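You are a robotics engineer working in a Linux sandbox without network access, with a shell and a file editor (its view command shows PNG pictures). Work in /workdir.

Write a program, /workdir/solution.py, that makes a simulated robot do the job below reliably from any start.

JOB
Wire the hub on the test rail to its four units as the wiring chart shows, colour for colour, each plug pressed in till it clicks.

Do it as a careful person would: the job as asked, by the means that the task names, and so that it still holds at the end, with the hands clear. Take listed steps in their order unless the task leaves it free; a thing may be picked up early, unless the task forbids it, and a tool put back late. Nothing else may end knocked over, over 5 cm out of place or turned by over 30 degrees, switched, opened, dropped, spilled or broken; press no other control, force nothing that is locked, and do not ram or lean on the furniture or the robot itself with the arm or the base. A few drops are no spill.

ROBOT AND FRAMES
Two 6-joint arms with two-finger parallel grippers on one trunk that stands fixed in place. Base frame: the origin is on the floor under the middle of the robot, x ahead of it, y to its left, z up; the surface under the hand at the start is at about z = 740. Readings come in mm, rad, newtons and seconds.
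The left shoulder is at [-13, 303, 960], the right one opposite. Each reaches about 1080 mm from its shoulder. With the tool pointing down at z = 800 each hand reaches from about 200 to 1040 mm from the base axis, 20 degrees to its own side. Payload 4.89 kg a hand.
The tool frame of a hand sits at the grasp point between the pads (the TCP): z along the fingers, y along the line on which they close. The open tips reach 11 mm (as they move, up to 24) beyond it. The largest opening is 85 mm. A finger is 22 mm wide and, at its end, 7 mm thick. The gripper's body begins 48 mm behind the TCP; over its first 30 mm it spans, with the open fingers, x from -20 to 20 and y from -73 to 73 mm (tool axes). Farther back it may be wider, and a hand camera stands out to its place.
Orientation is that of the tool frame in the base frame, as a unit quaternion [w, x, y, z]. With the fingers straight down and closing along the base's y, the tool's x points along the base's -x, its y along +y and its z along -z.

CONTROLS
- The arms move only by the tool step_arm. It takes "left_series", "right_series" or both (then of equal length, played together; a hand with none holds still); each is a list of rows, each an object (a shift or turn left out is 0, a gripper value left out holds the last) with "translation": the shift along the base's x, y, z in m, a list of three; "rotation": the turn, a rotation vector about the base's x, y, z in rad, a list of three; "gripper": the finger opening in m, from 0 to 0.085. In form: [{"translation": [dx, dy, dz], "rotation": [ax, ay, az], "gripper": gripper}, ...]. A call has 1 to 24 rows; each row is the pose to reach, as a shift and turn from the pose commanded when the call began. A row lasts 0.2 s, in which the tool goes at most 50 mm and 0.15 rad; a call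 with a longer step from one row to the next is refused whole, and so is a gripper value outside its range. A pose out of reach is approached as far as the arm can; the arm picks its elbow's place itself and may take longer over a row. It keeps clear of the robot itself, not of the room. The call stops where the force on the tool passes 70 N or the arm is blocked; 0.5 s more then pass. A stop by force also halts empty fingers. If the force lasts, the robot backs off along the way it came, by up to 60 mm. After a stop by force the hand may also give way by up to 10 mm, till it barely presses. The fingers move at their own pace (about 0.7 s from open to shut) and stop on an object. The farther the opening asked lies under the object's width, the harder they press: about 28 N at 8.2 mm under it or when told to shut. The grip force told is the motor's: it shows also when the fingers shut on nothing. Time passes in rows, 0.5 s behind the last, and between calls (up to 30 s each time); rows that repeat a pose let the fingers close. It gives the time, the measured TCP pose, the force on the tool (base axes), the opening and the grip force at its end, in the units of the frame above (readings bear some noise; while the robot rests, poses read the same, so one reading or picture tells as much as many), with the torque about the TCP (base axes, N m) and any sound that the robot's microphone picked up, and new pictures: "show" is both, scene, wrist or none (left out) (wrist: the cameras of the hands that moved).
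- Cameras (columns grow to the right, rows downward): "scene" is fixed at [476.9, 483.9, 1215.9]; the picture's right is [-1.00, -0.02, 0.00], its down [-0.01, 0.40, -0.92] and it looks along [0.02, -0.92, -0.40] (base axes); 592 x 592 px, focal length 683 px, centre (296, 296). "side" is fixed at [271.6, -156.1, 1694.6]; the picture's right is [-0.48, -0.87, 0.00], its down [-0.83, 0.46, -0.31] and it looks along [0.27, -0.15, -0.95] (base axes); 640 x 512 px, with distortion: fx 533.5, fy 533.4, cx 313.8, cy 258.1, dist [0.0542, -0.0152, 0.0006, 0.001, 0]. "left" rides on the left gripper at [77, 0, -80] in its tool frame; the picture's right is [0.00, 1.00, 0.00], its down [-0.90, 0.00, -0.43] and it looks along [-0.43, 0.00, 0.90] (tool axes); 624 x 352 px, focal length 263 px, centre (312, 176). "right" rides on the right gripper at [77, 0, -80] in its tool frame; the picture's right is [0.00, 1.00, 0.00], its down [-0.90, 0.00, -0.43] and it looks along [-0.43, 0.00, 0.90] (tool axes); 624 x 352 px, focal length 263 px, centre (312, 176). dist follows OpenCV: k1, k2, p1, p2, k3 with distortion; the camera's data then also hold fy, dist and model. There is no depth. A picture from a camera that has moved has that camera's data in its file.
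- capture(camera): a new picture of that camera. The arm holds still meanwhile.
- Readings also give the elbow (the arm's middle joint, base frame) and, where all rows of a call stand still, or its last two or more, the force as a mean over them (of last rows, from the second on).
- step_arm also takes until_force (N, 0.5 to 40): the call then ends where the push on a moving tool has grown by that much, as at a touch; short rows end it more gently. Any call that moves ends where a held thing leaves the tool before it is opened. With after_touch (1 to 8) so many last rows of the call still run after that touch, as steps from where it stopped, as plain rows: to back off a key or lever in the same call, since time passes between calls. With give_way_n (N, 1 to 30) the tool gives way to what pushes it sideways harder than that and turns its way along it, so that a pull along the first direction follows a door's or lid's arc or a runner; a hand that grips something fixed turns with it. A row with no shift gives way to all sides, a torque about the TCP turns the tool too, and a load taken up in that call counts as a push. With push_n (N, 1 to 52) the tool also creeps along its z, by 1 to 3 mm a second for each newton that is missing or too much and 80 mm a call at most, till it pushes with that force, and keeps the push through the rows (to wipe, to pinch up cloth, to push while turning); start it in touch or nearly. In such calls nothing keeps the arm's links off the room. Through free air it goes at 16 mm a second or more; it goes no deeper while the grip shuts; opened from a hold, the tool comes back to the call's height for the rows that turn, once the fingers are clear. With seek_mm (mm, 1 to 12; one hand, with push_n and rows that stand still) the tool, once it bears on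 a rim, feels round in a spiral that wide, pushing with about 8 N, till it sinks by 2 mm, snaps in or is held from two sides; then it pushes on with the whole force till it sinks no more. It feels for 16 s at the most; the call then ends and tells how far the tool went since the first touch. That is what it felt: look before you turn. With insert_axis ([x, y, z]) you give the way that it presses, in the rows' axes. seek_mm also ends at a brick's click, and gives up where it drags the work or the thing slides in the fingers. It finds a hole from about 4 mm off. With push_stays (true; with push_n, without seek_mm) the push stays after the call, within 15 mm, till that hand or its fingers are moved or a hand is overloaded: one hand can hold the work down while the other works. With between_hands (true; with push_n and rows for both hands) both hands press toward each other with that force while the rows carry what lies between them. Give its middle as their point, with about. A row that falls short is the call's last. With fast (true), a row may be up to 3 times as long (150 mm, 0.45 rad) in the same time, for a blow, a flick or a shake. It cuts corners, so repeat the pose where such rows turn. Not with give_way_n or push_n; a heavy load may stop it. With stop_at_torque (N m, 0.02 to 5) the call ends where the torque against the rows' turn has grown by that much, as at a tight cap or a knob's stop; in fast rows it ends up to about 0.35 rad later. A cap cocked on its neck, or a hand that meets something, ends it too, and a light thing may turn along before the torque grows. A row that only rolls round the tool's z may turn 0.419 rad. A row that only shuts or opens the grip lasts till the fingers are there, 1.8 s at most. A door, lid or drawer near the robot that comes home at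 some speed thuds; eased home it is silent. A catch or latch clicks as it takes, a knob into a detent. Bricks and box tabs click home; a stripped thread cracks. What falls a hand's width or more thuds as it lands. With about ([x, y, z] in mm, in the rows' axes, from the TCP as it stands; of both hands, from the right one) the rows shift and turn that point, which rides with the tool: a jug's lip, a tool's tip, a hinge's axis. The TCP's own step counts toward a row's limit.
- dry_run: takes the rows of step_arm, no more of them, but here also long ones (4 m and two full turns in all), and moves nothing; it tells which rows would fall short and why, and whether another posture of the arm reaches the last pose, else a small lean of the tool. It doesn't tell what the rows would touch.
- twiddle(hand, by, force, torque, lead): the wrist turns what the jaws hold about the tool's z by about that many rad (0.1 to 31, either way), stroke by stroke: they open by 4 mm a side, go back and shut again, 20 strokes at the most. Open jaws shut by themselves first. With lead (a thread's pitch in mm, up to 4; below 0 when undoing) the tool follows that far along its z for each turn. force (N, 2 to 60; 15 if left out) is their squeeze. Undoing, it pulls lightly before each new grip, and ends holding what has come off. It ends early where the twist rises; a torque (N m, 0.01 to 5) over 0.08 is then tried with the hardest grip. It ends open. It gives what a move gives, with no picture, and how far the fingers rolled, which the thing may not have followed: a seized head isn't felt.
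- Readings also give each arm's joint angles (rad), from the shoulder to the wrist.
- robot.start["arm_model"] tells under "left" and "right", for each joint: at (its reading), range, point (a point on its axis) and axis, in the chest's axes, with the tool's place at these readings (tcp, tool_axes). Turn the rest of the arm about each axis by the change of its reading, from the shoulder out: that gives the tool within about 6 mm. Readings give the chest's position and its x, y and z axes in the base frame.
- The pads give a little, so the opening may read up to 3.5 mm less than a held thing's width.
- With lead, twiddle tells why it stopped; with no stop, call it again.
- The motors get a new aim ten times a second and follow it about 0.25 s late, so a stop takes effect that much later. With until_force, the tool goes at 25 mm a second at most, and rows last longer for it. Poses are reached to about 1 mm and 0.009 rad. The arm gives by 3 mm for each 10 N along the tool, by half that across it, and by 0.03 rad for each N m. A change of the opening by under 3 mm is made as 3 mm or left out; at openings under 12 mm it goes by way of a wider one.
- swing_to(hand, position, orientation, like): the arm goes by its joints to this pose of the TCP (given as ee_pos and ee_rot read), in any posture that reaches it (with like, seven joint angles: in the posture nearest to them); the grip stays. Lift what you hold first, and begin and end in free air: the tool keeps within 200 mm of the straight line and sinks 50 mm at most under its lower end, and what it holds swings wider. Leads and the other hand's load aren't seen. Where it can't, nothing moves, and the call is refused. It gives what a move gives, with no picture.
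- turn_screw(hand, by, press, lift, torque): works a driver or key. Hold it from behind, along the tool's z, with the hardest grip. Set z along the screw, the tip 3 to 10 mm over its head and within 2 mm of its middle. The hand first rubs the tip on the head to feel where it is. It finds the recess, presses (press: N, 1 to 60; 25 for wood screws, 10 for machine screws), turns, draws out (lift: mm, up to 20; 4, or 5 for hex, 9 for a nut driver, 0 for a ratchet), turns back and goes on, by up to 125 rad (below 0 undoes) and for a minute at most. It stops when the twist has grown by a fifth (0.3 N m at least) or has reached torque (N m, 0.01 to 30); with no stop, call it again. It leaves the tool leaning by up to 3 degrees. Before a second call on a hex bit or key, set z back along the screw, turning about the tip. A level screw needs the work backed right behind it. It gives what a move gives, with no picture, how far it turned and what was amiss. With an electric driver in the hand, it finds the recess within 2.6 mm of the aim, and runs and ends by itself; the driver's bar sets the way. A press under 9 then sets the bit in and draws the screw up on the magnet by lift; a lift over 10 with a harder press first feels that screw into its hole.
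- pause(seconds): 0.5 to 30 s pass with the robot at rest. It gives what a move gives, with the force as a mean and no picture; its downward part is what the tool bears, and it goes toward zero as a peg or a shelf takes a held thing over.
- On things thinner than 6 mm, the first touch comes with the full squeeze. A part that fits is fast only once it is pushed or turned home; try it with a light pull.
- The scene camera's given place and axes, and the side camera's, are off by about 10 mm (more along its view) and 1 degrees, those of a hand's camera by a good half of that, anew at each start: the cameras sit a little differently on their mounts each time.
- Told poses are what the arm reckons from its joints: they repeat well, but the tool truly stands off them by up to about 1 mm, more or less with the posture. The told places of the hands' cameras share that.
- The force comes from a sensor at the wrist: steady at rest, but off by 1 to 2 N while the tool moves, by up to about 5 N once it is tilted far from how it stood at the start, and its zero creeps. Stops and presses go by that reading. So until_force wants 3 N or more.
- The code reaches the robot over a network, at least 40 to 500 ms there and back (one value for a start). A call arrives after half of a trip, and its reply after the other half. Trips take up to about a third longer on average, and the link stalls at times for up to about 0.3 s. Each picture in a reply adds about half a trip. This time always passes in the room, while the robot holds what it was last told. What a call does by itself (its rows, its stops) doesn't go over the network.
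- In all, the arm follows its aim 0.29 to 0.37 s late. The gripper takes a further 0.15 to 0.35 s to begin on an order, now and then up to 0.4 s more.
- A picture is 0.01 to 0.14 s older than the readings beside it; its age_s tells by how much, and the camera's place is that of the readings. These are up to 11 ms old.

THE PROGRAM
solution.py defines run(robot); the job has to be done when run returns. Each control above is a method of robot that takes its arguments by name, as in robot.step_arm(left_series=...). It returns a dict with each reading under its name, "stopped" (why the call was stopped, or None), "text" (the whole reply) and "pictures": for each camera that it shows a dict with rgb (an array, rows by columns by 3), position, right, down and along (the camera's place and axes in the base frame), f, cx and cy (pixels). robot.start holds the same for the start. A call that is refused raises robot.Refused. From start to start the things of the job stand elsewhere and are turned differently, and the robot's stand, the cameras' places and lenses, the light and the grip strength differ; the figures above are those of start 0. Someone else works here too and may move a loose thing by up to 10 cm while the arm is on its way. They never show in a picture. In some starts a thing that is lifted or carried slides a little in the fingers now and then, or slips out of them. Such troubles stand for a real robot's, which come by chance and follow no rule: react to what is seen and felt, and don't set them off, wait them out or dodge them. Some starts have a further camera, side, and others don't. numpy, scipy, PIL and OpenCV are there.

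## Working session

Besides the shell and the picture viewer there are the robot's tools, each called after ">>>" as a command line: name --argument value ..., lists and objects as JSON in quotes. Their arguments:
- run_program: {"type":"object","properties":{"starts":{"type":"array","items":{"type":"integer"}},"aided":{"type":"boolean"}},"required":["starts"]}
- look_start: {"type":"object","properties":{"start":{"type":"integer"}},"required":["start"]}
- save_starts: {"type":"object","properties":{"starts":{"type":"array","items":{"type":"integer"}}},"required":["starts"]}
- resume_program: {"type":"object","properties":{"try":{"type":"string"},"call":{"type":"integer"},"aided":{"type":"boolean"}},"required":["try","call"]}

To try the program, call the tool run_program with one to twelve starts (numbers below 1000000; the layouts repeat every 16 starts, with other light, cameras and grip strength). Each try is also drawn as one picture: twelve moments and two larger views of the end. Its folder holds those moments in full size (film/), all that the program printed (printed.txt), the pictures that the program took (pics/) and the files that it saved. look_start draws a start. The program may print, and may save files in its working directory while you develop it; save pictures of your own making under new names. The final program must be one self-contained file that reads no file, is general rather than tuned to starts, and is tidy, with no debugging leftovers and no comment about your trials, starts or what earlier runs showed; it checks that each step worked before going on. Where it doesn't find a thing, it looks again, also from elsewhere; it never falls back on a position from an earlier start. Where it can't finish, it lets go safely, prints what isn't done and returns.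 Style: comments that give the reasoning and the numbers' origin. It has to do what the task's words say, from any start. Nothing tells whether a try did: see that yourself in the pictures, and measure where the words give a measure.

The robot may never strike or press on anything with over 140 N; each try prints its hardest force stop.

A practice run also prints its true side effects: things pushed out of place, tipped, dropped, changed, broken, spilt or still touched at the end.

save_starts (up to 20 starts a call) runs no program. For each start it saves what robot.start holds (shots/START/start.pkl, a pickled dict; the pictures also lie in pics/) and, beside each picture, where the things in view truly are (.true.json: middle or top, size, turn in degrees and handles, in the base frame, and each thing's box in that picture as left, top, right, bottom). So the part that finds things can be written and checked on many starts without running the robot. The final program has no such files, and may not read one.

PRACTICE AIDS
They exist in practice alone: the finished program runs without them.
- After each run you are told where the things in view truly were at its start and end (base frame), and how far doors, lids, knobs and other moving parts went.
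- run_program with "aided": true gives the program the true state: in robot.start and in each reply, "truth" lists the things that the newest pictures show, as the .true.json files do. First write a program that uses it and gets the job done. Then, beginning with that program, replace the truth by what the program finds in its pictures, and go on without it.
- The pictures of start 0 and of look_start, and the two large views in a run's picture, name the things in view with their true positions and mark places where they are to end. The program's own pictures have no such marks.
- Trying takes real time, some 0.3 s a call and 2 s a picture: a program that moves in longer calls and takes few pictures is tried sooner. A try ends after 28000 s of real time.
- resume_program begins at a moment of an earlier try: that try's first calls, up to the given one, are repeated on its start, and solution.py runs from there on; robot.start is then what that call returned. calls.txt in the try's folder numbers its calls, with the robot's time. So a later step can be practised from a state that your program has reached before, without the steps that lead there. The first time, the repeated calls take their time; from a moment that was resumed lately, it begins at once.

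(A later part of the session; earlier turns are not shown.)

```bash
cd /workdir && cat src/e_leads.py src/f_fit.py src/g_chart.py src/h_scene.py
```

```text
# ---------------------------------------------------------------------------------------------
# Finding cables and plugs. From here on all places are in the rail's frame.
# ---------------------------------------------------------------------------------------------

# The leads' colours as multiples of the bench's, which takes out the light and the colour cast.
PAINT = {"red": (1.12, 0.33, 0.31), "yellow": (1.30, 1.00, 0.33),
         "green": (0.34, 0.85, 0.46), "blue": (0.34, 0.56, 1.13)}
WHITE = (1.58, 1.47, 1.48)
WORK_AREA = np.array([[-385.0, -325.0], [6.0, 312.0]])      # the free bench before the rail

# A plug, from its body's middle, x toward the nose: (from x, to x, half width, half height) of
# the cable's sleeve, the coloured boot, the white body and the white nose.
PLUG_PARTS = np.array([[-21.0, -14.0, 2.2, 2.2], [-14.0, -8.0, 5.1, 3.1],
                       [-8.0, 8.0, 7.4, 5.0], [8.0, 15.0, 5.1, 2.5]])
TIP = 24.0      # the nearly shut fingertips' reach beyond the TCP


def box_corners(low, high):
    return np.array(list(itertools.product(*zip(low, high))), float)


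PLUG_CORNERS = np.concatenate([box_corners((a, -y, -z), (b, y, z)) for a, b, y, z in PLUG_PARTS])


def gripper_tiers(opening):
    """The gripper as tiers that widen upward: (height above the tips, half x, half y)."""
    half = opening / 2
    return [(0, 11, half + 7), (6, 11, half + 13), (18, 13.5, half + 13), (30, 13.5, half + 18),
            (39, 20, half + 32), (55, 20, half + 47), (88, 40, 62)]


def chroma(rgb):
    """A colour's departure from grey, whatever its brightness (damped in the dark)."""
    rgb = np.asarray(rgb, np.float32)
    mean = rgb.mean(axis=-1, keepdims=True)
    return (rgb - mean) / (mean + 0.08)


def tint_maps(light):
    """For each lead, how much of its colour each pixel holds."""
    seen = chroma(cv2.GaussianBlur(light, (0, 0), 0.6))
    strength = np.linalg.norm(seen, axis=-1) + 1e-6
    maps = {}
    for colour, paint in PAINT.items():
        full = chroma(paint)
        hue_match = seen @ full / (strength * np.linalg.norm(full))
        # Red and yellow, the nearest pair, are 45 degrees of hue apart: cut off at about 20.
        right_hue = np.clip((hue_match - 0.9) / 0.06, 0, 1)
        maps[colour] = np.clip(strength / np.linalg.norm(full), 0, 1) * right_hue
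    return maps


class Look:
    """A view with maps of where it shows each lead's colour and a plug's white. A map has two
    layers: the share seen (0 to 1), and whether the pixel can tell anything at all."""

    def __init__(self, view):
        self.view, self.project, self.eye = view, view.project, view.camera.pos
        self.clear = np.ones_like(view.darkest)     # not hidden by the fingers
        tiers = gripper_tiers(view.opening)
        for side, ((low, x, y), (high, _, _)) in itertools.product((-1, 1), zip(tiers[:-1], tiers[1:])):
            finger = box_corners((-x, side * view.opening / 2, TIP - high), (x, side * y, TIP - low))
            cv2.fillConvexPoly(self.clear, view.outline(view.tool.to_world(finger)), 0)
        # The units (from 38 mm up) and the chart behind them have the leads' colours too.
        self.before_rail = self.clear * (view.on_level(view.pixels, 38)[..., 0] < -1)
        on_bench = (self.before_rail > 0) & in_work_area(view.on_level(view.pixels, 0))
        if on_bench.sum() < 2000:
            on_bench[:len(on_bench) // 3] = True
        self.light = view.rgb / np.median(view.rgb[on_bench], axis=0).astype(np.float32)

    @cached_property
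    def tints(self):
        return {colour: np.dstack([tint * self.before_rail, self.before_rail])
                for colour, tint in tint_maps(self.light).items()}

    @cached_property
    def white(self):
        """Brighter, in all channels, than the bench nearby (the arm casts wide shadows)."""
        darkest = self.light.min(axis=-1)
        nearby = cv2.medianBlur(np.uint8(np.clip(np.where(self.before_rail, darkest, 1) * 100, 0, 255)), 61)
        share = np.clip((darkest * 100 / np.maximum(nearby, 40) - 1.05) / 0.25, 0, 1)
        return np.float32(np.dstack([share * self.clear, self.clear]))


def in_work_area(points):
    return np.all((points[..., :2] > WORK_AREA[0]) & (points[..., :2] < WORK_AREA[1]), -1)


def votes(looks, maps, points):
    """The sum of the maps at these points over the looks that show them, and how many do."""
    both = sum(sample(values, look.project(points)) for look, values in zip(looks, maps))
    return both[..., 0], both[..., 1]


def thinned(points, cell):
    return points[np.unique(np.round(points / cell), axis=0, return_index=True)[1]]


def find_cable(looks, colour):
    """Points of a lead: each pixel of its colour is set at the height where the looks agree."""
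    heights = np.arange(2.0, 100.0, 1.5)
    maps = [cv2.GaussianBlur(look.tints[colour], (0, 0), 0.8) for look in looks]
    found = [np.zeros((0, 3))]
    for look, layers in zip(looks, maps):
        tint = layers[..., 0]
        crest = (tint > 0.45) & (tint > 0.9 * cv2.dilate(tint, np.ones((3, 3))))
        pixels = np.argwhere(crest)[:, ::-1]
        if len(pixels):
            points = np.stack([look.view.on_level(pixels, height) for height in heights], 1)
            total, count = votes(looks, maps, points)
            # Few looks agree by chance more easily than many, hence the 0.6. In a tie the lower
            # place wins, as cables sag.
            agreement = np.where(in_work_area(points) & (count > 2.5), total / (count + 0.6), 0)
            agreement = agreement - 0.0005 * heights
            best = points[np.arange(len(points)), agreement.argmax(axis=1)]
            found.append(best[agreement.max(axis=1) > 0.45])
    points = np.concatenate(found)
    if len(points):
        points = points[cKDTree(points).query_ball_point(points, 3.5, return_length=True) >= 6]
    return thinned(points, 2.0)


def way_along(cable, start):
    """A function that tells how far points are from `start`, going along the cable. Long jumps
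    count manifold, so the way bridges hidden bits but doesn't cut across to the other strand."""
    points = np.vstack([start, thinned(cable, 4.0)])
    gaps = distance_matrix(points, points)
    way, tree = dijkstra(gaps * np.maximum(1, gaps / 16) ** 2, indices=0), cKDTree(points)
    return lambda places: way[tree.query(places)[1]]


def plug_likeness(looks, colour, positions, rots):
    """How much the looks show a plug of this colour at each of the poses, from 0 to 1."""
    def mean(maps, spots):
        points = positions[:, None] + np.einsum("nij,kj->nki", rots, np.float32(spots))
        total, count = votes(looks, maps, points)
        return (total / (count + 0.2)).mean(axis=1)

    tints, whites = [look.tints[colour] for look in looks], [look.white for look in looks]
    boot = mean(tints, [(-11.5, -3.2, 1), (-11.5, 3.2, 1), (-11.5, 0, 1), (-17, 0, 0), (-22, 0, 0)])
    body = mean(whites, [(x, y, 3.5) for x in (-3, 4) for y in (-3.5, 3.5)])
    nose = mean(whites, [(12, -2, 1.5), (12, 2, 1.5)])
    beside = mean(tints, [(-20, -7, 0), (-20, 7, 0), (0, 0, 3)])
    return np.sqrt(boot * body) * (0.7 + 0.3 * nose) * (1 - 0.5 * beside)


def find_plugs(looks, colour, cable):
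    """Rough poses of likely plugs, as (likeness, pose): each cable point is tried as a boot."""
    boots = thinned(cable, 2.5)
    if len(boots):
        ring = np.array([turn(yaw)[:, 0] * 11 + 2 * UP for yaw in range(0, 360, 20)])
        total, count = votes(looks, [look.white for look in looks], boots[:, None] + ring)
        boots = boots[(total / (count + 0.2)).max(axis=1) > 0.25]
    if not len(boots):
        return []
    turns = np.array([turn(yaw, pitch) for yaw in range(0, 360, 10) for pitch in (-45, -20, 0, 20)])
    rots = np.tile(turns, (len(boots), 1, 1))
    positions = np.repeat(boots, len(turns), axis=0) + 11.5 * rots[:, :, 0]
    likeness = plug_likeness(looks, colour, positions, rots) * (positions[:, 2] > 2)
    likeness = likeness - 0.1 * abs(rots[:, 2, 0])      # most plugs lie level
    found = []
    while len(found) < 4 and likeness.max() > 0.3:
        best = likeness.argmax()
        found.append((float(likeness[best]), Pose(positions[best], rots[best])))
        likeness[np.linalg.norm(positions - positions[best], axis=1) < 14] = 0
    return found


def boot_seen(look, colour, plug):
    """How much of the lead's colour one look shows where this plug's boot should be."""
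    spots = plug.to_world([(-12, -3, 1), (-12, 3, 1), (-12, 0, 1), (-17, 0, 0)])
    return float(sample(tint_maps(look.light)[colour], look.project(spots)).mean())


# ---------------------------------------------------------------------------------------------
# A plug's exact pose, by drawing it over the pictures till the drawing fits
# ---------------------------------------------------------------------------------------------

def draw_plug(view, poses, pixels):
    """For each pose, the share of each pixel that each of the plug's 12 near faces covers."""
    eye = poses[0].to_local(view.camera.pos)
    quads, facing = [], []
    for part, (back, front, half_y, half_z) in enumerate(PLUG_PARTS):
        middle, half = np.array([(back + front) / 2, 0, 0]), np.array([(front - back) / 2, half_y, half_z])
        # The sleeve is round: a box that is turned to face the camera has the same outline.
        axes = turn(roll=np.degrees(np.arctan2(-eye[1], eye[2]))) if part == 0 else np.eye(3)
        toward = (eye - middle) @ axes
        for axis in range(3):
            corners = np.roll([[1, -1, -1], [1, 1, -1], [1, 1, 1], [1, -1, 1]], axis, axis=1) * half
            corners[:, axis] *= 1 if toward[axis] > 0 else -1
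            quads.append(corners @ axes.T + middle)
            facing.append(abs(toward[axis]) > half[axis])
    quads = np.float32([view.project(pose.to_world(quads)) for pose in poses])
    sides = np.roll(quads, -1, axis=2) - quads
    inward = sides[..., ::-1] * np.float32([1, -1]) / (np.linalg.norm(sides, axis=-1, keepdims=True) + 1e-6)
    inward *= np.sign(np.sum(inward * (quads.mean(axis=2, keepdims=True) - quads), -1, keepdims=True))
    depth = inward @ np.float32(pixels.T) - np.sum(inward * quads, -1, keepdims=True)
    edge = np.tanh(depth / 0.95) / 2        # an edge is blurred over about two pixels
    faces = np.maximum(edge[:, :, 0] + edge[:, :, 2], 0) * np.maximum(edge[:, :, 1] + edge[:, :, 3], 0)
    faces = (faces * np.float32(facing)[:, None]).reshape(len(poses), 4, 3, -1)
    # The parts stand in a row, so those nearer to the camera along it hide the others.
    free = np.ones((len(poses), 1, len(pixels)), np.float32)
    for part in np.argsort(np.maximum(PLUG_PARTS[:, 0] - eye[0], eye[0] - PLUG_PARTS[:, 1])):
        cover = np.minimum(faces[:, part].sum(axis=1, keepdims=True), 1)
        faces[:, part] *= free
        free = free * (1 - cover)
    return faces.reshape(len(poses), 12, -1).transpose(0, 2, 1)


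class Patch:
    """The pixels round a plug in one look, unmixed into the lead's colour and white. They are
    explained by evenly shaded faces over a background that is smooth on a coarse grid, so
    shadows and clutter do little harm."""

    def __init__(self, look, colour, pose):
        self.view = look.view
        per_mm = look.view.focal / np.linalg.norm(pose.pos - look.eye)
        mask = np.zeros(look.clear.shape, np.uint8)
        cv2.fillConvexPoly(mask, look.view.outline(pose.to_world(PLUG_CORNERS)), 1)
        margin = round(3 + 3 * per_mm)
        mask = cv2.dilate(mask, cv2.getStructuringElement(cv2.MORPH_ELLIPSE, (2 * margin + 1,) * 2))
        self.pixels = np.argwhere(mask)[:, ::-1]
        unmix = np.linalg.pinv(np.transpose([PAINT[colour], WHITE]))
        self.values = np.float32(unmix @ look.light[mask > 0].T)
        cell = self.pixels / (3.0 + 2 * per_mm)
        corners = [np.floor(cell) + corner for corner in itertools.product((0, 1), (0, 1))]
        knots = np.unique(np.concatenate(corners), axis=0)
        self.smooth = np.float32(np.prod(np.maximum(1 - abs(cell[:, None] - knots), 0), axis=-1))
        self.ramps = np.float32((self.pixels - look.project(pose.pos)) / (8 * per_mm))
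        # The shades' usual values, and how firmly (in pixels' worth) they are held to them: six
        # coloured faces, six white ones, six ramps over the body's faces, and the background.
        counts = (6, 6, 6, len(knots))
        self.usual = np.float32(np.repeat([[0.8, 0, 0, 0], [0, 0.75, 0, 0.6]], counts, axis=1))
        self.hold = np.float32(np.repeat([[2, 100, 100, 0.1], [20, 1, 3, 0.05]], counts, axis=1))

    def equations(self, poses):
        """The misfit at poses[0] and its least-squares equations for steps to the other poses."""
        faces = draw_plug(self.view, poses, self.pixels)
        free = 1 - faces.sum(axis=2)
        faces = np.dstack([faces, faces[..., 6:9] * self.ramps[:, :1], faces[..., 6:9] * self.ramps[:, 1:]])
        basis = np.hstack([faces[0], free[0, :, None] * self.smooth])
        misfit, matrix, gradient = 0, 0, 0
        for values, usual, hold in zip(self.values, self.usual, self.hold):
            weight = np.ones(len(basis), np.float32)
            for _ in range(2):
                weighted = basis.T * weight
                normal = np.linalg.inv(weighted @ basis + np.diag(hold))
                shades = normal @ (weighted @ values + hold * usual)
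                rest = values - basis @ shades
                weight = 1 / (1 + (rest / 0.15) ** 2)
            slopes = (faces[1:] - faces[0]) @ shades[:18] + (free[1:] - free[0]) * (self.smooth @ shades[18:])
            taken_up = (basis @ (normal @ (weighted @ slopes.T))).T        # by a change of the shades
            misfit += -0.15 ** 2 * np.log(weight).sum() + hold @ (shades - usual) ** 2
            matrix += ((slopes - taken_up) * weight) @ slopes.T
            gradient += (slopes * weight) @ rest
        return misfit, matrix, gradient


def unrolled(plug):
    return Pose(plug.pos, turn(*angles(plug.rot)[:2]))


def fit_plug(looks, colour, starts, expected, spread):
    """The pose that fits best, from any of the starts. It is drawn to `expected`, which is good
    to `spread` (mm and rad; along the nose, across it and up). Returns it and its misfit per pixel."""
    patches = [Patch(look, colour, expected) for look in looks]
    probe = np.array([0.1, 0.1, 0.1, 0.01, 0.01, 0.01])
    axes = np.kron(np.eye(2), expected.rot.T @ unrolled(expected).rot)
    pull = 0.05 * axes * (probe / spread) ** 2 @ axes.T     # noise and shading add about 0.05 of misfit
    results = []
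    for pose in starts:
        for _ in range(12):
            poses = [pose] + [pose.nudged(step) for step in np.diag(probe)]
            misfit, matrix, gradient = map(sum, zip(*(patch.equations(poses) for patch in patches)))
            off = pose.inverse() @ expected
            off = np.concatenate([off.pos, Rotation.from_matrix(off.rot).as_rotvec()]) / probe
            step = np.linalg.solve(matrix + pull + 5e-5 * np.eye(6), gradient + pull @ off)
            pose = pose.nudged(step * probe * min(1.4, 20 / (abs(step).max() + 1e-9)))
            in_bench = -1 - pose.to_world(PLUG_CORNERS)[:, 2].min()
            pose = pose.shifted(max(0, in_bench) * UP)
            if abs(step).max() < 0.3:
                break
        results.append((misfit + off @ pull @ off, pose))
    misfit, pose = min(results, key=lambda result: result[0])
    return pose, misfit / sum(len(patch.pixels) for patch in patches)


# ---------------------------------------------------------------------------------------------
# The chart
# ---------------------------------------------------------------------------------------------

def read_chart(view):
    """The two sockets of each colour, or None if this view doesn't show them plainly.

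    The chart draws the units in their order on the rail, with a line going down from each
    socket. So a level cut just under the sockets meets eight lines, whose colours tell it all."""
    rays = view.rays(view.pixels)
    behind_rail = view.camera.pos + rays * (60 - view.camera.pos[0]) / np.maximum(rays[..., :1], 1e-3)
    on_chart = behind_rail[..., 2] > 75     # over the units, so no real lead is read
    if on_chart.sum() < 2000:
        return None
    bright = view.rgb[on_chart & (view.darkest > np.percentile(view.darkest[on_chart], 80))]
    tints = tint_maps(view.rgb * np.float32(WHITE / np.median(bright, axis=0)))
    tally = Counter()
    for row in range(len(on_chart)):
        lines = []
        for colour, tint in tints.items():
            runs = ndimage.find_objects(ndimage.label((tint[row] > 0.45) & on_chart[row])[0])
            lines += [(view.on_level([line.start, row], -1e3)[1], colour)
                      for line, in runs if 2 <= line.stop - line.start <= 14]
        order = tuple(colour for _, colour in sorted(lines, reverse=True))
        if sorted(order) == sorted(COLOURS * 2):
            tally[order] += 1
    if not tally or max(tally.values()) < max(3, 0.7 * sum(tally.values())):
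        return None
    order = tally.most_common(1)[0][0]
    return {colour: [name for name, drawn in zip(SOCKETS, order) if drawn == colour] for colour in COLOURS}


# ---------------------------------------------------------------------------------------------
# What lies on the bench
# ---------------------------------------------------------------------------------------------

PLUG_SKIN = np.array([(x, y, z) for x in (-7, -2.5, 2.5, 7) for y in (-6, -2, 2, 6) for z in (-3, 3)]
                     + [(x, y, 0) for x in (-11, 13) for y in (-3, 3)], float)


def seated_pose(socket):
    """A plug that is home: its body touches the socket's face."""
    return Pose(socket_point(socket) - [8, 0, 0], np.eye(3))


def right_way_up(plug):
    """A plug looks the same after half a turn about its nose; take the axes with z upward."""
    return plug if plug.rot[2, 2] >= 0 else plug.nudged([0, 0, 0, np.pi, 0, 0])


def settled(plug):
    """A plug that is seen to lie nearly flat on the bench does so exactly."""
    yaw, pitch, roll = angles(plug.rot)
    flat = plug.pos[2] < 6 and abs(pitch) < 5 and abs(roll) < 7
    return Pose([*plug.pos[:2], 5.0], turn(yaw)) if flat else plug


def nearest_looks(looks, plug, count):
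    """The nearest looks in which the fingers hide little of this plug."""
    corners = plug.to_world(PLUG_CORNERS)
    clear = [look for look in looks if sample(look.clear, look.project(corners)).mean() > 0.8]
    return sorted(clear, key=lambda look: np.linalg.norm(look.eye - plug.pos))[:count]


def likeness_at(looks, colour, plug):
    """The likeness of one plug. Only what faces upward is bright, so it is rated by its wide face,
    and by its narrow one (2.4 mm further out) in case it stands on edge."""
    on_edge = right_way_up(plug.nudged([0, 0, 0, np.pi / 2, 0, 0])).nudged([0, 0, 2.4, 0, 0, 0])
    faces = [face for face in (right_way_up(plug), on_edge) if face.rot[2, 2] > 0.3] or [plug]
    return float(plug_likeness(looks, colour, np.array([face.pos for face in faces]),
                               np.array([face.rot for face in faces])).max())


def is_home(looks, colour, socket):
    """Whether a plug sits in the socket. One that has come unlatched stands out by 4.5 mm."""
    home = seated_pose(socket)
    if likeness_at(looks, colour, home) < 0.25:
        return False
    near = nearest_looks(looks, home, 3)
    spread = np.array([5, 1, 1, 0.05, 0.1, 0.15])
    return not near or fit_plug(near, colour, [home], home, spread)[0].pos[0] > home.pos[0] - 3.5


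Sighting = namedtuple("Sighting", "colour pose likeness misfit")


class Scene:
    """The cables and the loose plugs, as a round of looks shows them."""

    def __init__(self, looks, seated, base):
        self.base = base        # the robot's, in the rail's frame
        self.cables = {colour: find_cable(looks, colour) for colour in COLOURS}
        self.coarse_cables = {colour: thinned(cable, 4.0) for colour, cable in self.cables.items()}
        self.seated = {socket: colour for socket, colour in seated.items() if is_home(looks, colour, socket)}
        self.waiting = {colour for colour in COLOURS if self.ends_left(colour) == 2}
        sightings = [sighting for colour in COLOURS for sighting in self.sight_plugs(looks, colour)]
        # A cable that passes a foreign plug's nose looks like a boot on it. Of two claims to one
        # white body, that one stands whose drawing fits better.
        sightings = [s for s in sightings if not any(
            np.linalg.norm(other.pose.pos - s.pose.pos) < 9.5 and other.misfit < s.misfit
            for other in sightings)]
        sightings.sort(key=lambda s: -s.likeness)
        self.loose = {colour: [s.pose for s in sightings if s.colour == colour][:self.ends_left(colour)]
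                      for colour in COLOURS}

    def ends_left(self, colour):
        return 2 - list(self.seated.values()).count(colour)

    def anchors(self, colour):
        return [seated_pose(socket) for socket, wired in self.seated.items() if wired == colour]

    def missing(self):
        """The colours of which a plug is neither home nor seen."""
        return [colour for colour in COLOURS if len(self.loose[colour]) < self.ends_left(colour)]

    def hidden_plugs(self, colour):
        """A guess at a plug that isn't seen: it lies where the cable from the other one ends."""
        cable, known = self.cables[colour], self.anchors(colour) + self.loose[colour]
        if len(known) != 1 or len(cable) < 30:
            return []
        way = way_along(cable, known[0].pos)(cable)
        way[way > 1.2 * LEAD_LENGTH] = 0
        if way.max() < 200:
            return []
        end, before = cable[way.argmax()], cable[abs(way - way.max() + 25).argmin()]
        return [Pose(end, turn(heading_of(end - before))).nudged([11, 0, 0, 0, 0, 0])]

    def sight_plugs(self, looks, colour):
        if not self.ends_left(colour):
            return
        for likeness, rough in find_plugs(looks, colour, self.cables[colour]):
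            near = nearest_looks(looks, rough, 4)
            wired = any(np.linalg.norm(rough.pos - seated_pose(socket).pos) < 14 for socket in self.seated)
            if likeness < 0.4 or wired or not near:
                continue
            # The rough pose goes by the bright top, so a rolled plug's middle is 3 mm lower.
            lower = Pose(rough.pos - 3 * UP, turn(*angles(rough.rot) * [1, 0.5, 1]))
            starts = [rough] + [lower @ Pose(np.zeros(3), turn(roll=roll)) for roll in (45, 90, -45)]
            pose, misfit = fit_plug(near, colour, starts, rough, np.array([5, 5, 5, 3, 0.5, 0.5]))
            likeness = likeness_at(looks, colour, pose)
            if likeness > 0.45:
                yield Sighting(colour, settled(right_way_up(pose)), likeness, misfit)

    def points(self, colour):
        """Points on one lead, with its plugs."""
        plugs = self.loose[colour] + self.anchors(colour)
        return np.concatenate([self.coarse_cables[colour]] + [plug.to_world(PLUG_SKIN) for plug in plugs])

    def others(self, colour):
        return np.concatenate([self.points(other) for other in COLOURS if other != colour])
```

```bash
cd /workdir && cat src/i_plan.py
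```

```text
# ---------------------------------------------------------------------------------------------
# Choosing where to take hold
# ---------------------------------------------------------------------------------------------

PLUG_OPENING = 23.0         # 4 mm of play on each side of the body
TIGHT_OPENING = 20.0        # where that has no room
CABLE_OPENING = 16.0
CARRY_HEIGHT = 76.0         # a wired lead arches up to 60 mm over the bench
ARCH_REACH = 140.0          # and out to 130 mm from the sockets
STAND_OFF = 19.0            # from home; the nose is then 12 mm before the socket, and both show

# A grip's cost is about the number of points of other things, 4 mm apart, that the fingers meet.
ROOMY, CROWDED = 3.5, 6.0

Grip = namedtuple("Grip", "cost tool opening on_bench on_edge lift", defaults=[False, 0])


def hand_outline(opening):
    """Points on the gripper, the wrist, the gripper's cable box and the camera (tool frame)."""
    tiers = gripper_tiers(opening)
    points = []
    for height in [*range(0, 100, 6), 39, 55, 88, 130, 180, 240, 300]:
        _, x, y = max(tier for tier in tiers if tier[0] <= height)
        points += [(i * x, j * y, TIP - height) for i in (-1, 0, 1) for j in (-1, 0, 1) if i or j]
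    return np.concatenate([points, box_corners((-66, -20, -135), (-40, 20, -85)),
                           box_corners((50, -24, -112), (104, 24, -66))])


def room(points):
    """The least distance of the points from what stands fixed on the bench."""
    x, y, z = points.T
    beside = abs(y) - 250
    return min(np.max([-x, z - 73, 39 - z, beside], axis=0).min(),          # the units
               np.max([8 - x, z - 40, beside], axis=0).min(),               # the rail under them
               np.max([28 - x, z - 130, beside], axis=0).min(),             # their aerials
               np.max([0.81 * (60 + 0.72 * z - x), z - 270], axis=0).min(),     # the leaning chart
               np.max([315 - y, z - 80], axis=0).min(),                     # other work, to the left
               (y - WALL).min())


def reachable(tool, outline, margin):
    return tool.to_world(WRIST)[1] >= WRIST_LIMIT and room(tool.to_world(outline)) >= margin


def folds_up(scene, tool):
    """Whether the arm would meet itself, here or as the tool is drawn back. Dry runs show that
    it does with the wrist under 350 mm from a point 127 mm to the right of the shoulder."""
    wrists = [pose.to_world(WRIST) for pose in (tool, raised(tool, 110))]
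    return np.linalg.norm(scene.base.to_local(wrists)[:, :2] - [-13, -430], axis=1).min() < 350


def yaw_of(tool):
    return angles(tool.rot @ TOOL_DOWN)[0]


def backed(tool, distance):
    return tool.shifted(-distance * tool.rot[:, 2])


def raised(tool, height):
    """The tool, drawn back along its fingers till their tips are at least this high."""
    return backed(tool, max(0, height - tool.to_world([0, 0, TIP])[2]) / -tool.rot[2, 2])


def intrusion(tool, opening, points):
    """How deep each point lies inside the gripper (mm; below 0 outside)."""
    x, y, z = tool.to_local(points).T
    return np.max([np.min([half_x - abs(x), half_y - abs(y), TIP - z - height], axis=0)
                   for height, half_x, half_y in gripper_tiers(opening)], axis=0)


def crowding(tool, opening, points):
    """How much of these points is in the gripper's way as it comes down along its fingers.
    A cable that only the upper parts meet is brushed aside and counts less, unless a socket
    holds it there."""
    by_the_tips = tool.to_local(points)[:, 2] > TIP - 18
    stiff = (points[:, 0] > -55) & (points[:, 2] > 40)
    share = np.clip((intrusion(tool, opening, points) + 3.5) / 3, 0, 1)
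    return float(np.sum(share * np.where(by_the_tips | stiff, 1, 0.15)))


def roll_in_hand(held):
    """By how much (rad) a held plug is off square with the pads, about its nose."""
    return -np.arcsin(held.rot[1, 2])


def between_pads(held, roll):
    """A plug's pose in the hand, as the pads allow it: along them and centred."""
    nose = held.rot[:, 0] * [1, 0, 1]
    nose /= np.linalg.norm(nose)
    rot = np.transpose([nose, [0, 1, 0], np.cross(nose, [0, 1, 0])]) @ spin([roll, 0, 0])
    # A tilted grip bears on the body's upper edge and mid side: 2 mm above the plug's middle.
    return Pose([held.pos[0], 2 * np.sin(roll), held.pos[2]], rot)


def once_gripped(tool, plug):
    """A plug's pose in the hand when the pads have shut on it. If they are tilted against it, it
    turns toward them by 3 degrees before friction holds it."""
    held = tool.inverse() @ plug
    roll = roll_in_hand(held)
    return between_pads(held, roll - np.clip(roll, -np.radians(3), np.radians(3)))


def tool_for_plug(socket, held):
    """The tool's pose with the held plug home in the socket, or None if there is none.

    Near the wall the tool may have to lean more than the plug asks, by up to the slot's play of
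    2.5 degrees. If the plug has tipped nose up in the pads, levelling it would bring the fingers
    against the unit; then its tip is set to the slot as it is, and the slot levels it."""
    tip, outline = Pose([15, 0, 0], np.eye(3)), hand_outline(15)
    for pitch, roll in itertools.product(range(0, 13, 2), np.arange(0, -2.6, -0.5)):
        tool = seated_pose(socket) @ tip @ Pose(np.zeros(3), turn(0, pitch, roll)) @ (held @ tip).inverse()
        if reachable(tool, outline, -0.5):
            return tool
    return None


def grip_on_plug(scene, colour, plug, socket, leans=(2, 12, 22, 32), tilts=(0, -6, 6, -15.5, 15.5)):
    """The best grip across a plug's body that also gets it into the socket (if one is given).

    The pads end 3.5 mm short of the body's front, to stay off the socket's face. Tilted by 15.5
    degrees about the nose, one pad takes the body's upper edge and the other's tip its side. That
    keeps the wrist off the wall at the last socket, where it takes 11 degrees with the plug level."""
    own = scene.points(colour)
    x, y, z = plug.to_local(own).T
    between_jaws = ((x > -17) & (x < 16) & (np.hypot(y, z) < 9.5)) | ((x > -45) & (x <= -17) & (abs(y) < 7.5))
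    points = np.concatenate([own[~between_jaws], scene.others(colour)])
    outlines = {opening: hand_outline(opening) for opening in (PLUG_OPENING, TIGHT_OPENING)}
    best = None
    for opening, lean, tilt in itertools.product(outlines, leans, tilts):
        # A roomy, upright and deep grip is best: the plug turns least in it.
        cost = 0.3 * (PLUG_OPENING - opening) + 0.05 * abs(lean) + 0.3 * np.sqrt(abs(tilt))
        down, outline = plug.rot @ turn(roll=tilt) @ -UP, outlines[opening]
        if down[2] > -0.6 or (best and best.cost < cost):
            continue
        rot = turn(roll=tilt) @ turn(pitch=lean) @ TOOL_DOWN
        tips = np.array([4.5 - 11 * np.cos(np.radians(lean)), 0, 0])
        tool = plug @ Pose(tips - TIP * rot[:, 2], rot)
        # From the plug's axis the tips go down to the bench, or as deep as suits the grip.
        to_bench = (tool.to_world(outline)[:, 2].min() - 0.3) / -down[2]
        deepest = 8 if abs(tilt) < 10 else 0.5
        depth = min(to_bench, deepest)
        tool = tool.shifted(down * depth)
        overlap = depth + 5 - 7.4 * abs(np.sin(np.radians(tilt))) + 5 * abs(np.sin(np.radians(lean)))
        if overlap < 2 or not (reachable(tool, outline, 2) and reachable(raised(tool, 90), outline, 10)):
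            continue
        if folds_up(scene, tool) or socket and not tool_for_plug(socket, once_gripped(tool, plug)):
            continue
        cost += crowding(tool, opening, points) + 0.25 * max(0, 7 - overlap)
        if not best or cost < best.cost:
            best = Grip(cost, tool, opening, to_bench < deepest)
    return best


def grip_on_edge(scene, colour, plug):
    """The best grip on the wide faces of a plug that stands on edge, or None. Pads that are up to
    25 degrees off turn it square."""
    yaw, pitch, roll = angles(plug.rot)
    square = roll - np.copysign(90, roll)
    grips = [grip_on_plug(scene, colour, Pose(plug.pos, turn(yaw, pitch, near)), None, [2, 12], [0])
             for near in (0, -12, 12, -24, 24) if abs(near - square) < 25]
    best = min(filter(None, grips), key=lambda grip: grip.cost, default=None)
    return best and best._replace(on_edge=True)


def best_grip(scene, colour, plug, socket):
    grips = grip_on_plug(scene, colour, plug, socket), grip_on_edge(scene, colour, plug)
    return min(filter(None, grips), key=lambda grip: grip.cost, default=None)


def handover_place(anchors):
    """Where a plug is held out to the left hand, nose up and to the left: with slack to a wired end,
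    else well off the arches. By the arms' model they keep 100 mm off each other and the bench."""
    x, y = (-170, np.clip(anchors[0].pos[1] + 130, 20, 220)) if anchors else (-230, 20)
    return Pose([x, y, 110], turn(75, 30))


def carry_path(tool, held, socket, first_end):
    """The poses that bring a held plug over the wired leads and down before its socket."""
    front = tool_for_plug(socket, held).shifted([-STAND_OFF, 0, 0])
    over = front.shifted((CARRY_HEIGHT - SOCKET_HEIGHT) * UP)
    start = tool.shifted(max(0, CARRY_HEIGHT - (tool @ held).pos[2]) * UP)
    if first_end:
        # Sideways first, so that the other end is dragged along outside the arches.
        way = Pose([min(start.pos[0], -70), *over.pos[1:]], over.rot)
    else:
        # The lead is too short for a detour. The hand has turned before it nears the units.
        way = Pose(over.pos + (start.pos - over.pos) * 0.25, over.rot)
        way.pos[0] = min(way.pos[0], -60)
    return start, way, over, front


def grip_on_cable(scene, colour, motion, unwanted):
    """The best grip on a cable for dragging it by `motion`. `unwanted` rates a point for it.
    The tool may lean along the cable, which reaches what lies by the wall."""
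    cable, own, others = scene.cables[colour], scene.points(colour), scene.others(colour)
    arches = others[others[:, 2] > 18]
    outline = hand_outline(CABLE_OPENING)
    best = None
    for point in sorted(thinned(cable, 6.0), key=unwanted):
        if unwanted(point) >= (best.cost if best else np.inf):
            break
        near = cable[np.linalg.norm(cable - point, axis=1) < 9]
        if len(near) < 5 or any(np.linalg.norm(plug.pos - point) < 34 for plug in scene.loose[colour]):
            continue
        middle = near.mean(axis=0)
        yaw = heading_of(np.linalg.svd(near[:, :2] - middle[:2])[2][0])
        x, y, z = Pose(middle, turn(yaw)).to_local(own).T
        points = np.concatenate([own[(abs(y) > 6) | (abs(z) > 25)], others])
        for flip, lean in itertools.product((0, 180), (-15, 15, -30, 30, -45)):
            rot = turn(yaw + flip, lean) @ TOOL_DOWN
            # The pads' lowest corners go 10 mm under the cable, or down to the bench.
            corner = rot @ [11 * np.sign(lean), 0, TIP]
            tool = Pose([*middle[:2], max(middle[2] - 10, 0.3)] - corner, rot)
            end = motion @ tool
            cost = unwanted(point) + 0.03 * abs(lean) + 0.002 * abs(yaw_of(tool))
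            # The last joint allows these yaws anywhere over the work area.
            if (best and best.cost < cost or not -130 < yaw_of(tool) < 150 or not -130 < yaw_of(end) < 150
                    or abs(yaw_of(end) - yaw_of(tool)) > 150 or tool.to_world(outline)[:, 2].min() < 0
                    or not all(reachable(pose, outline, 6) for pose in (tool, raised(tool, 90), end))
                    or folds_up(scene, tool) or folds_up(scene, end)):
                continue
            # The cable is lifted just clear of others. But where the gripper would then hook a wired
            # lead's arch and pull it out, it has to go over the top, and the lead may be caught.
            way = [tool.towards(end, share) for share in np.linspace(0.15, 1, 7)]
            hooks = any((intrusion(pose, 3, arches) > 8).any() for pose in way)
            cost += crowding(tool, CABLE_OPENING, points) + 0.3 * crowding(end, CABLE_OPENING, others)
            if not best or cost + 4 * hooks < best.cost:
                lift = max(6, hooks * (CARRY_HEIGHT - middle[2]))
                best = Grip(cost + 4 * hooks, tool, CABLE_OPENING, middle[2] < 10, lift=lift)
    return best


def flat_motion(start, heading, end, new_heading):
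    """The motion over the bench that takes a point and a heading (degrees) to new ones."""
    return Pose([*end[:2], 0], turn(new_heading)) @ Pose([*start[:2], 0], turn(heading)).inverse()


def is_parked(scene, colour):
    """Whether a waiting lead is beyond the arches' reach, with a plug that is free of the wall."""
    plugs = scene.loose[colour] + scene.hidden_plugs(colour)
    return (len(plugs) == 2 and all(plug.pos[0] < -ARCH_REACH for plug in plugs)
            and any(plug.pos[1] > WRIST_LIMIT + 10 for plug in plugs))


def lanes(scene):
    """For each lead that has to move a place along the rail, near its own and 95 mm from the next
    (a lead lies about 50 mm wide, and a finger needs room beside it)."""
    middles = {colour: cable[:, 1].mean() for colour, cable in scene.cables.items() if len(cable)}
    if not middles:
        return {}
    order = sorted(middles, key=middles.get)
    steps = 95.0 * np.arange(len(order))
    even = isotonic_regression([middles[colour] for colour in order] - steps).x
    places = np.clip(even, -105, 250 - steps[-1]) + steps
    return {colour: place for colour, place in zip(order, places)
            if abs(place - middles[colour]) > 20 or not is_parked(scene, colour)}


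def free_lane(scene, colour, near, enough):
    """A place along the rail, near the given one, with `enough` room to the other leads."""
    others = cKDTree(scene.others(colour)[:, :2])

    def worth(y):
        room_beside = others.query([(x, y) for x in range(-340, -170, 20)])[0].min()
        return min(room_beside, enough) - 0.05 * abs(y - near)

    return max(np.arange(-100, 240, 10.0), key=worth)


# ---------------------------------------------------------------------------------------------
# Choosing the order. A lead is a springy U, so its second plug follows the first; where that
# one comes to lie decides whether it can be taken.
# ---------------------------------------------------------------------------------------------

def side_of(plug, other):
    """1 if the other plug's leg of the U lies to the left of this one's, else -1."""
    return 1 if other.to_world([-90, 0, 0])[1] > plug.to_world([-90, 0, 0])[1] else -1


def trouble_of_start(scene, colour, plug, socket, chart, waiting):
    """How awkward a lead's second end gets if it is begun with this plug and socket, while the
    `waiting` leads lie where they are and the rest are wired."""
    # The tilted grip for a socket by the wall holds best while the lead's other end is free.
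    trouble = 10 * any(SOCKETS[second] < WRIST_LIMIT for second in chart[colour] if second != socket)
    for other in scene.loose[colour]:
        if other is plug:
            continue
        side = side_of(plug, other)
        away = side * (plug.pos[1] - SOCKETS[socket])
        # A plug that is carried toward its fellow closes the U and overturns it.
        trouble += np.clip(-0.3 * away, 0, 10)
        # Carried away from it, it opens the U. The fellow stays 112 mm before the socket and as
        # far aside, or trails by up to 205 and 150 mm after a long way.
        lag = np.exp(-max(away, 0) / 95)
        x, y = -205 + 93 * lag, SOCKETS[socket] + side * (150 - 38 * lag)
        trouble += 0.1 * (max(0, WRIST_LIMIT - 60 - y) + max(0, y - 270))
        for lead in set(COLOURS) - {colour}:
            if lead in waiting:
                gap = np.linalg.norm(scene.points(lead)[:, :2] - [x, y], axis=1).min(initial=45)
                trouble += 0.15 * (45 - gap)
            else:
                a, b = (SOCKETS[end] for end in chart[lead])
                from_arch = np.hypot(x / ARCH_REACH, (y - (a + b) / 2) / (abs(a - b) / 2 + 15))
                trouble += 10 * max(0, 1.3 - from_arch)
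    return trouble


def outlook(scene, chart, waiting):
    """The least trouble in all, over the orders in which the waiting leads may be wired."""
    return min((outlook(scene, chart, waiting - {colour})
                + min((trouble_of_start(scene, colour, plug, socket, chart, waiting)
                       for plug in scene.loose[colour] for socket in chart[colour]), default=0)
                for colour in waiting), default=0)
```

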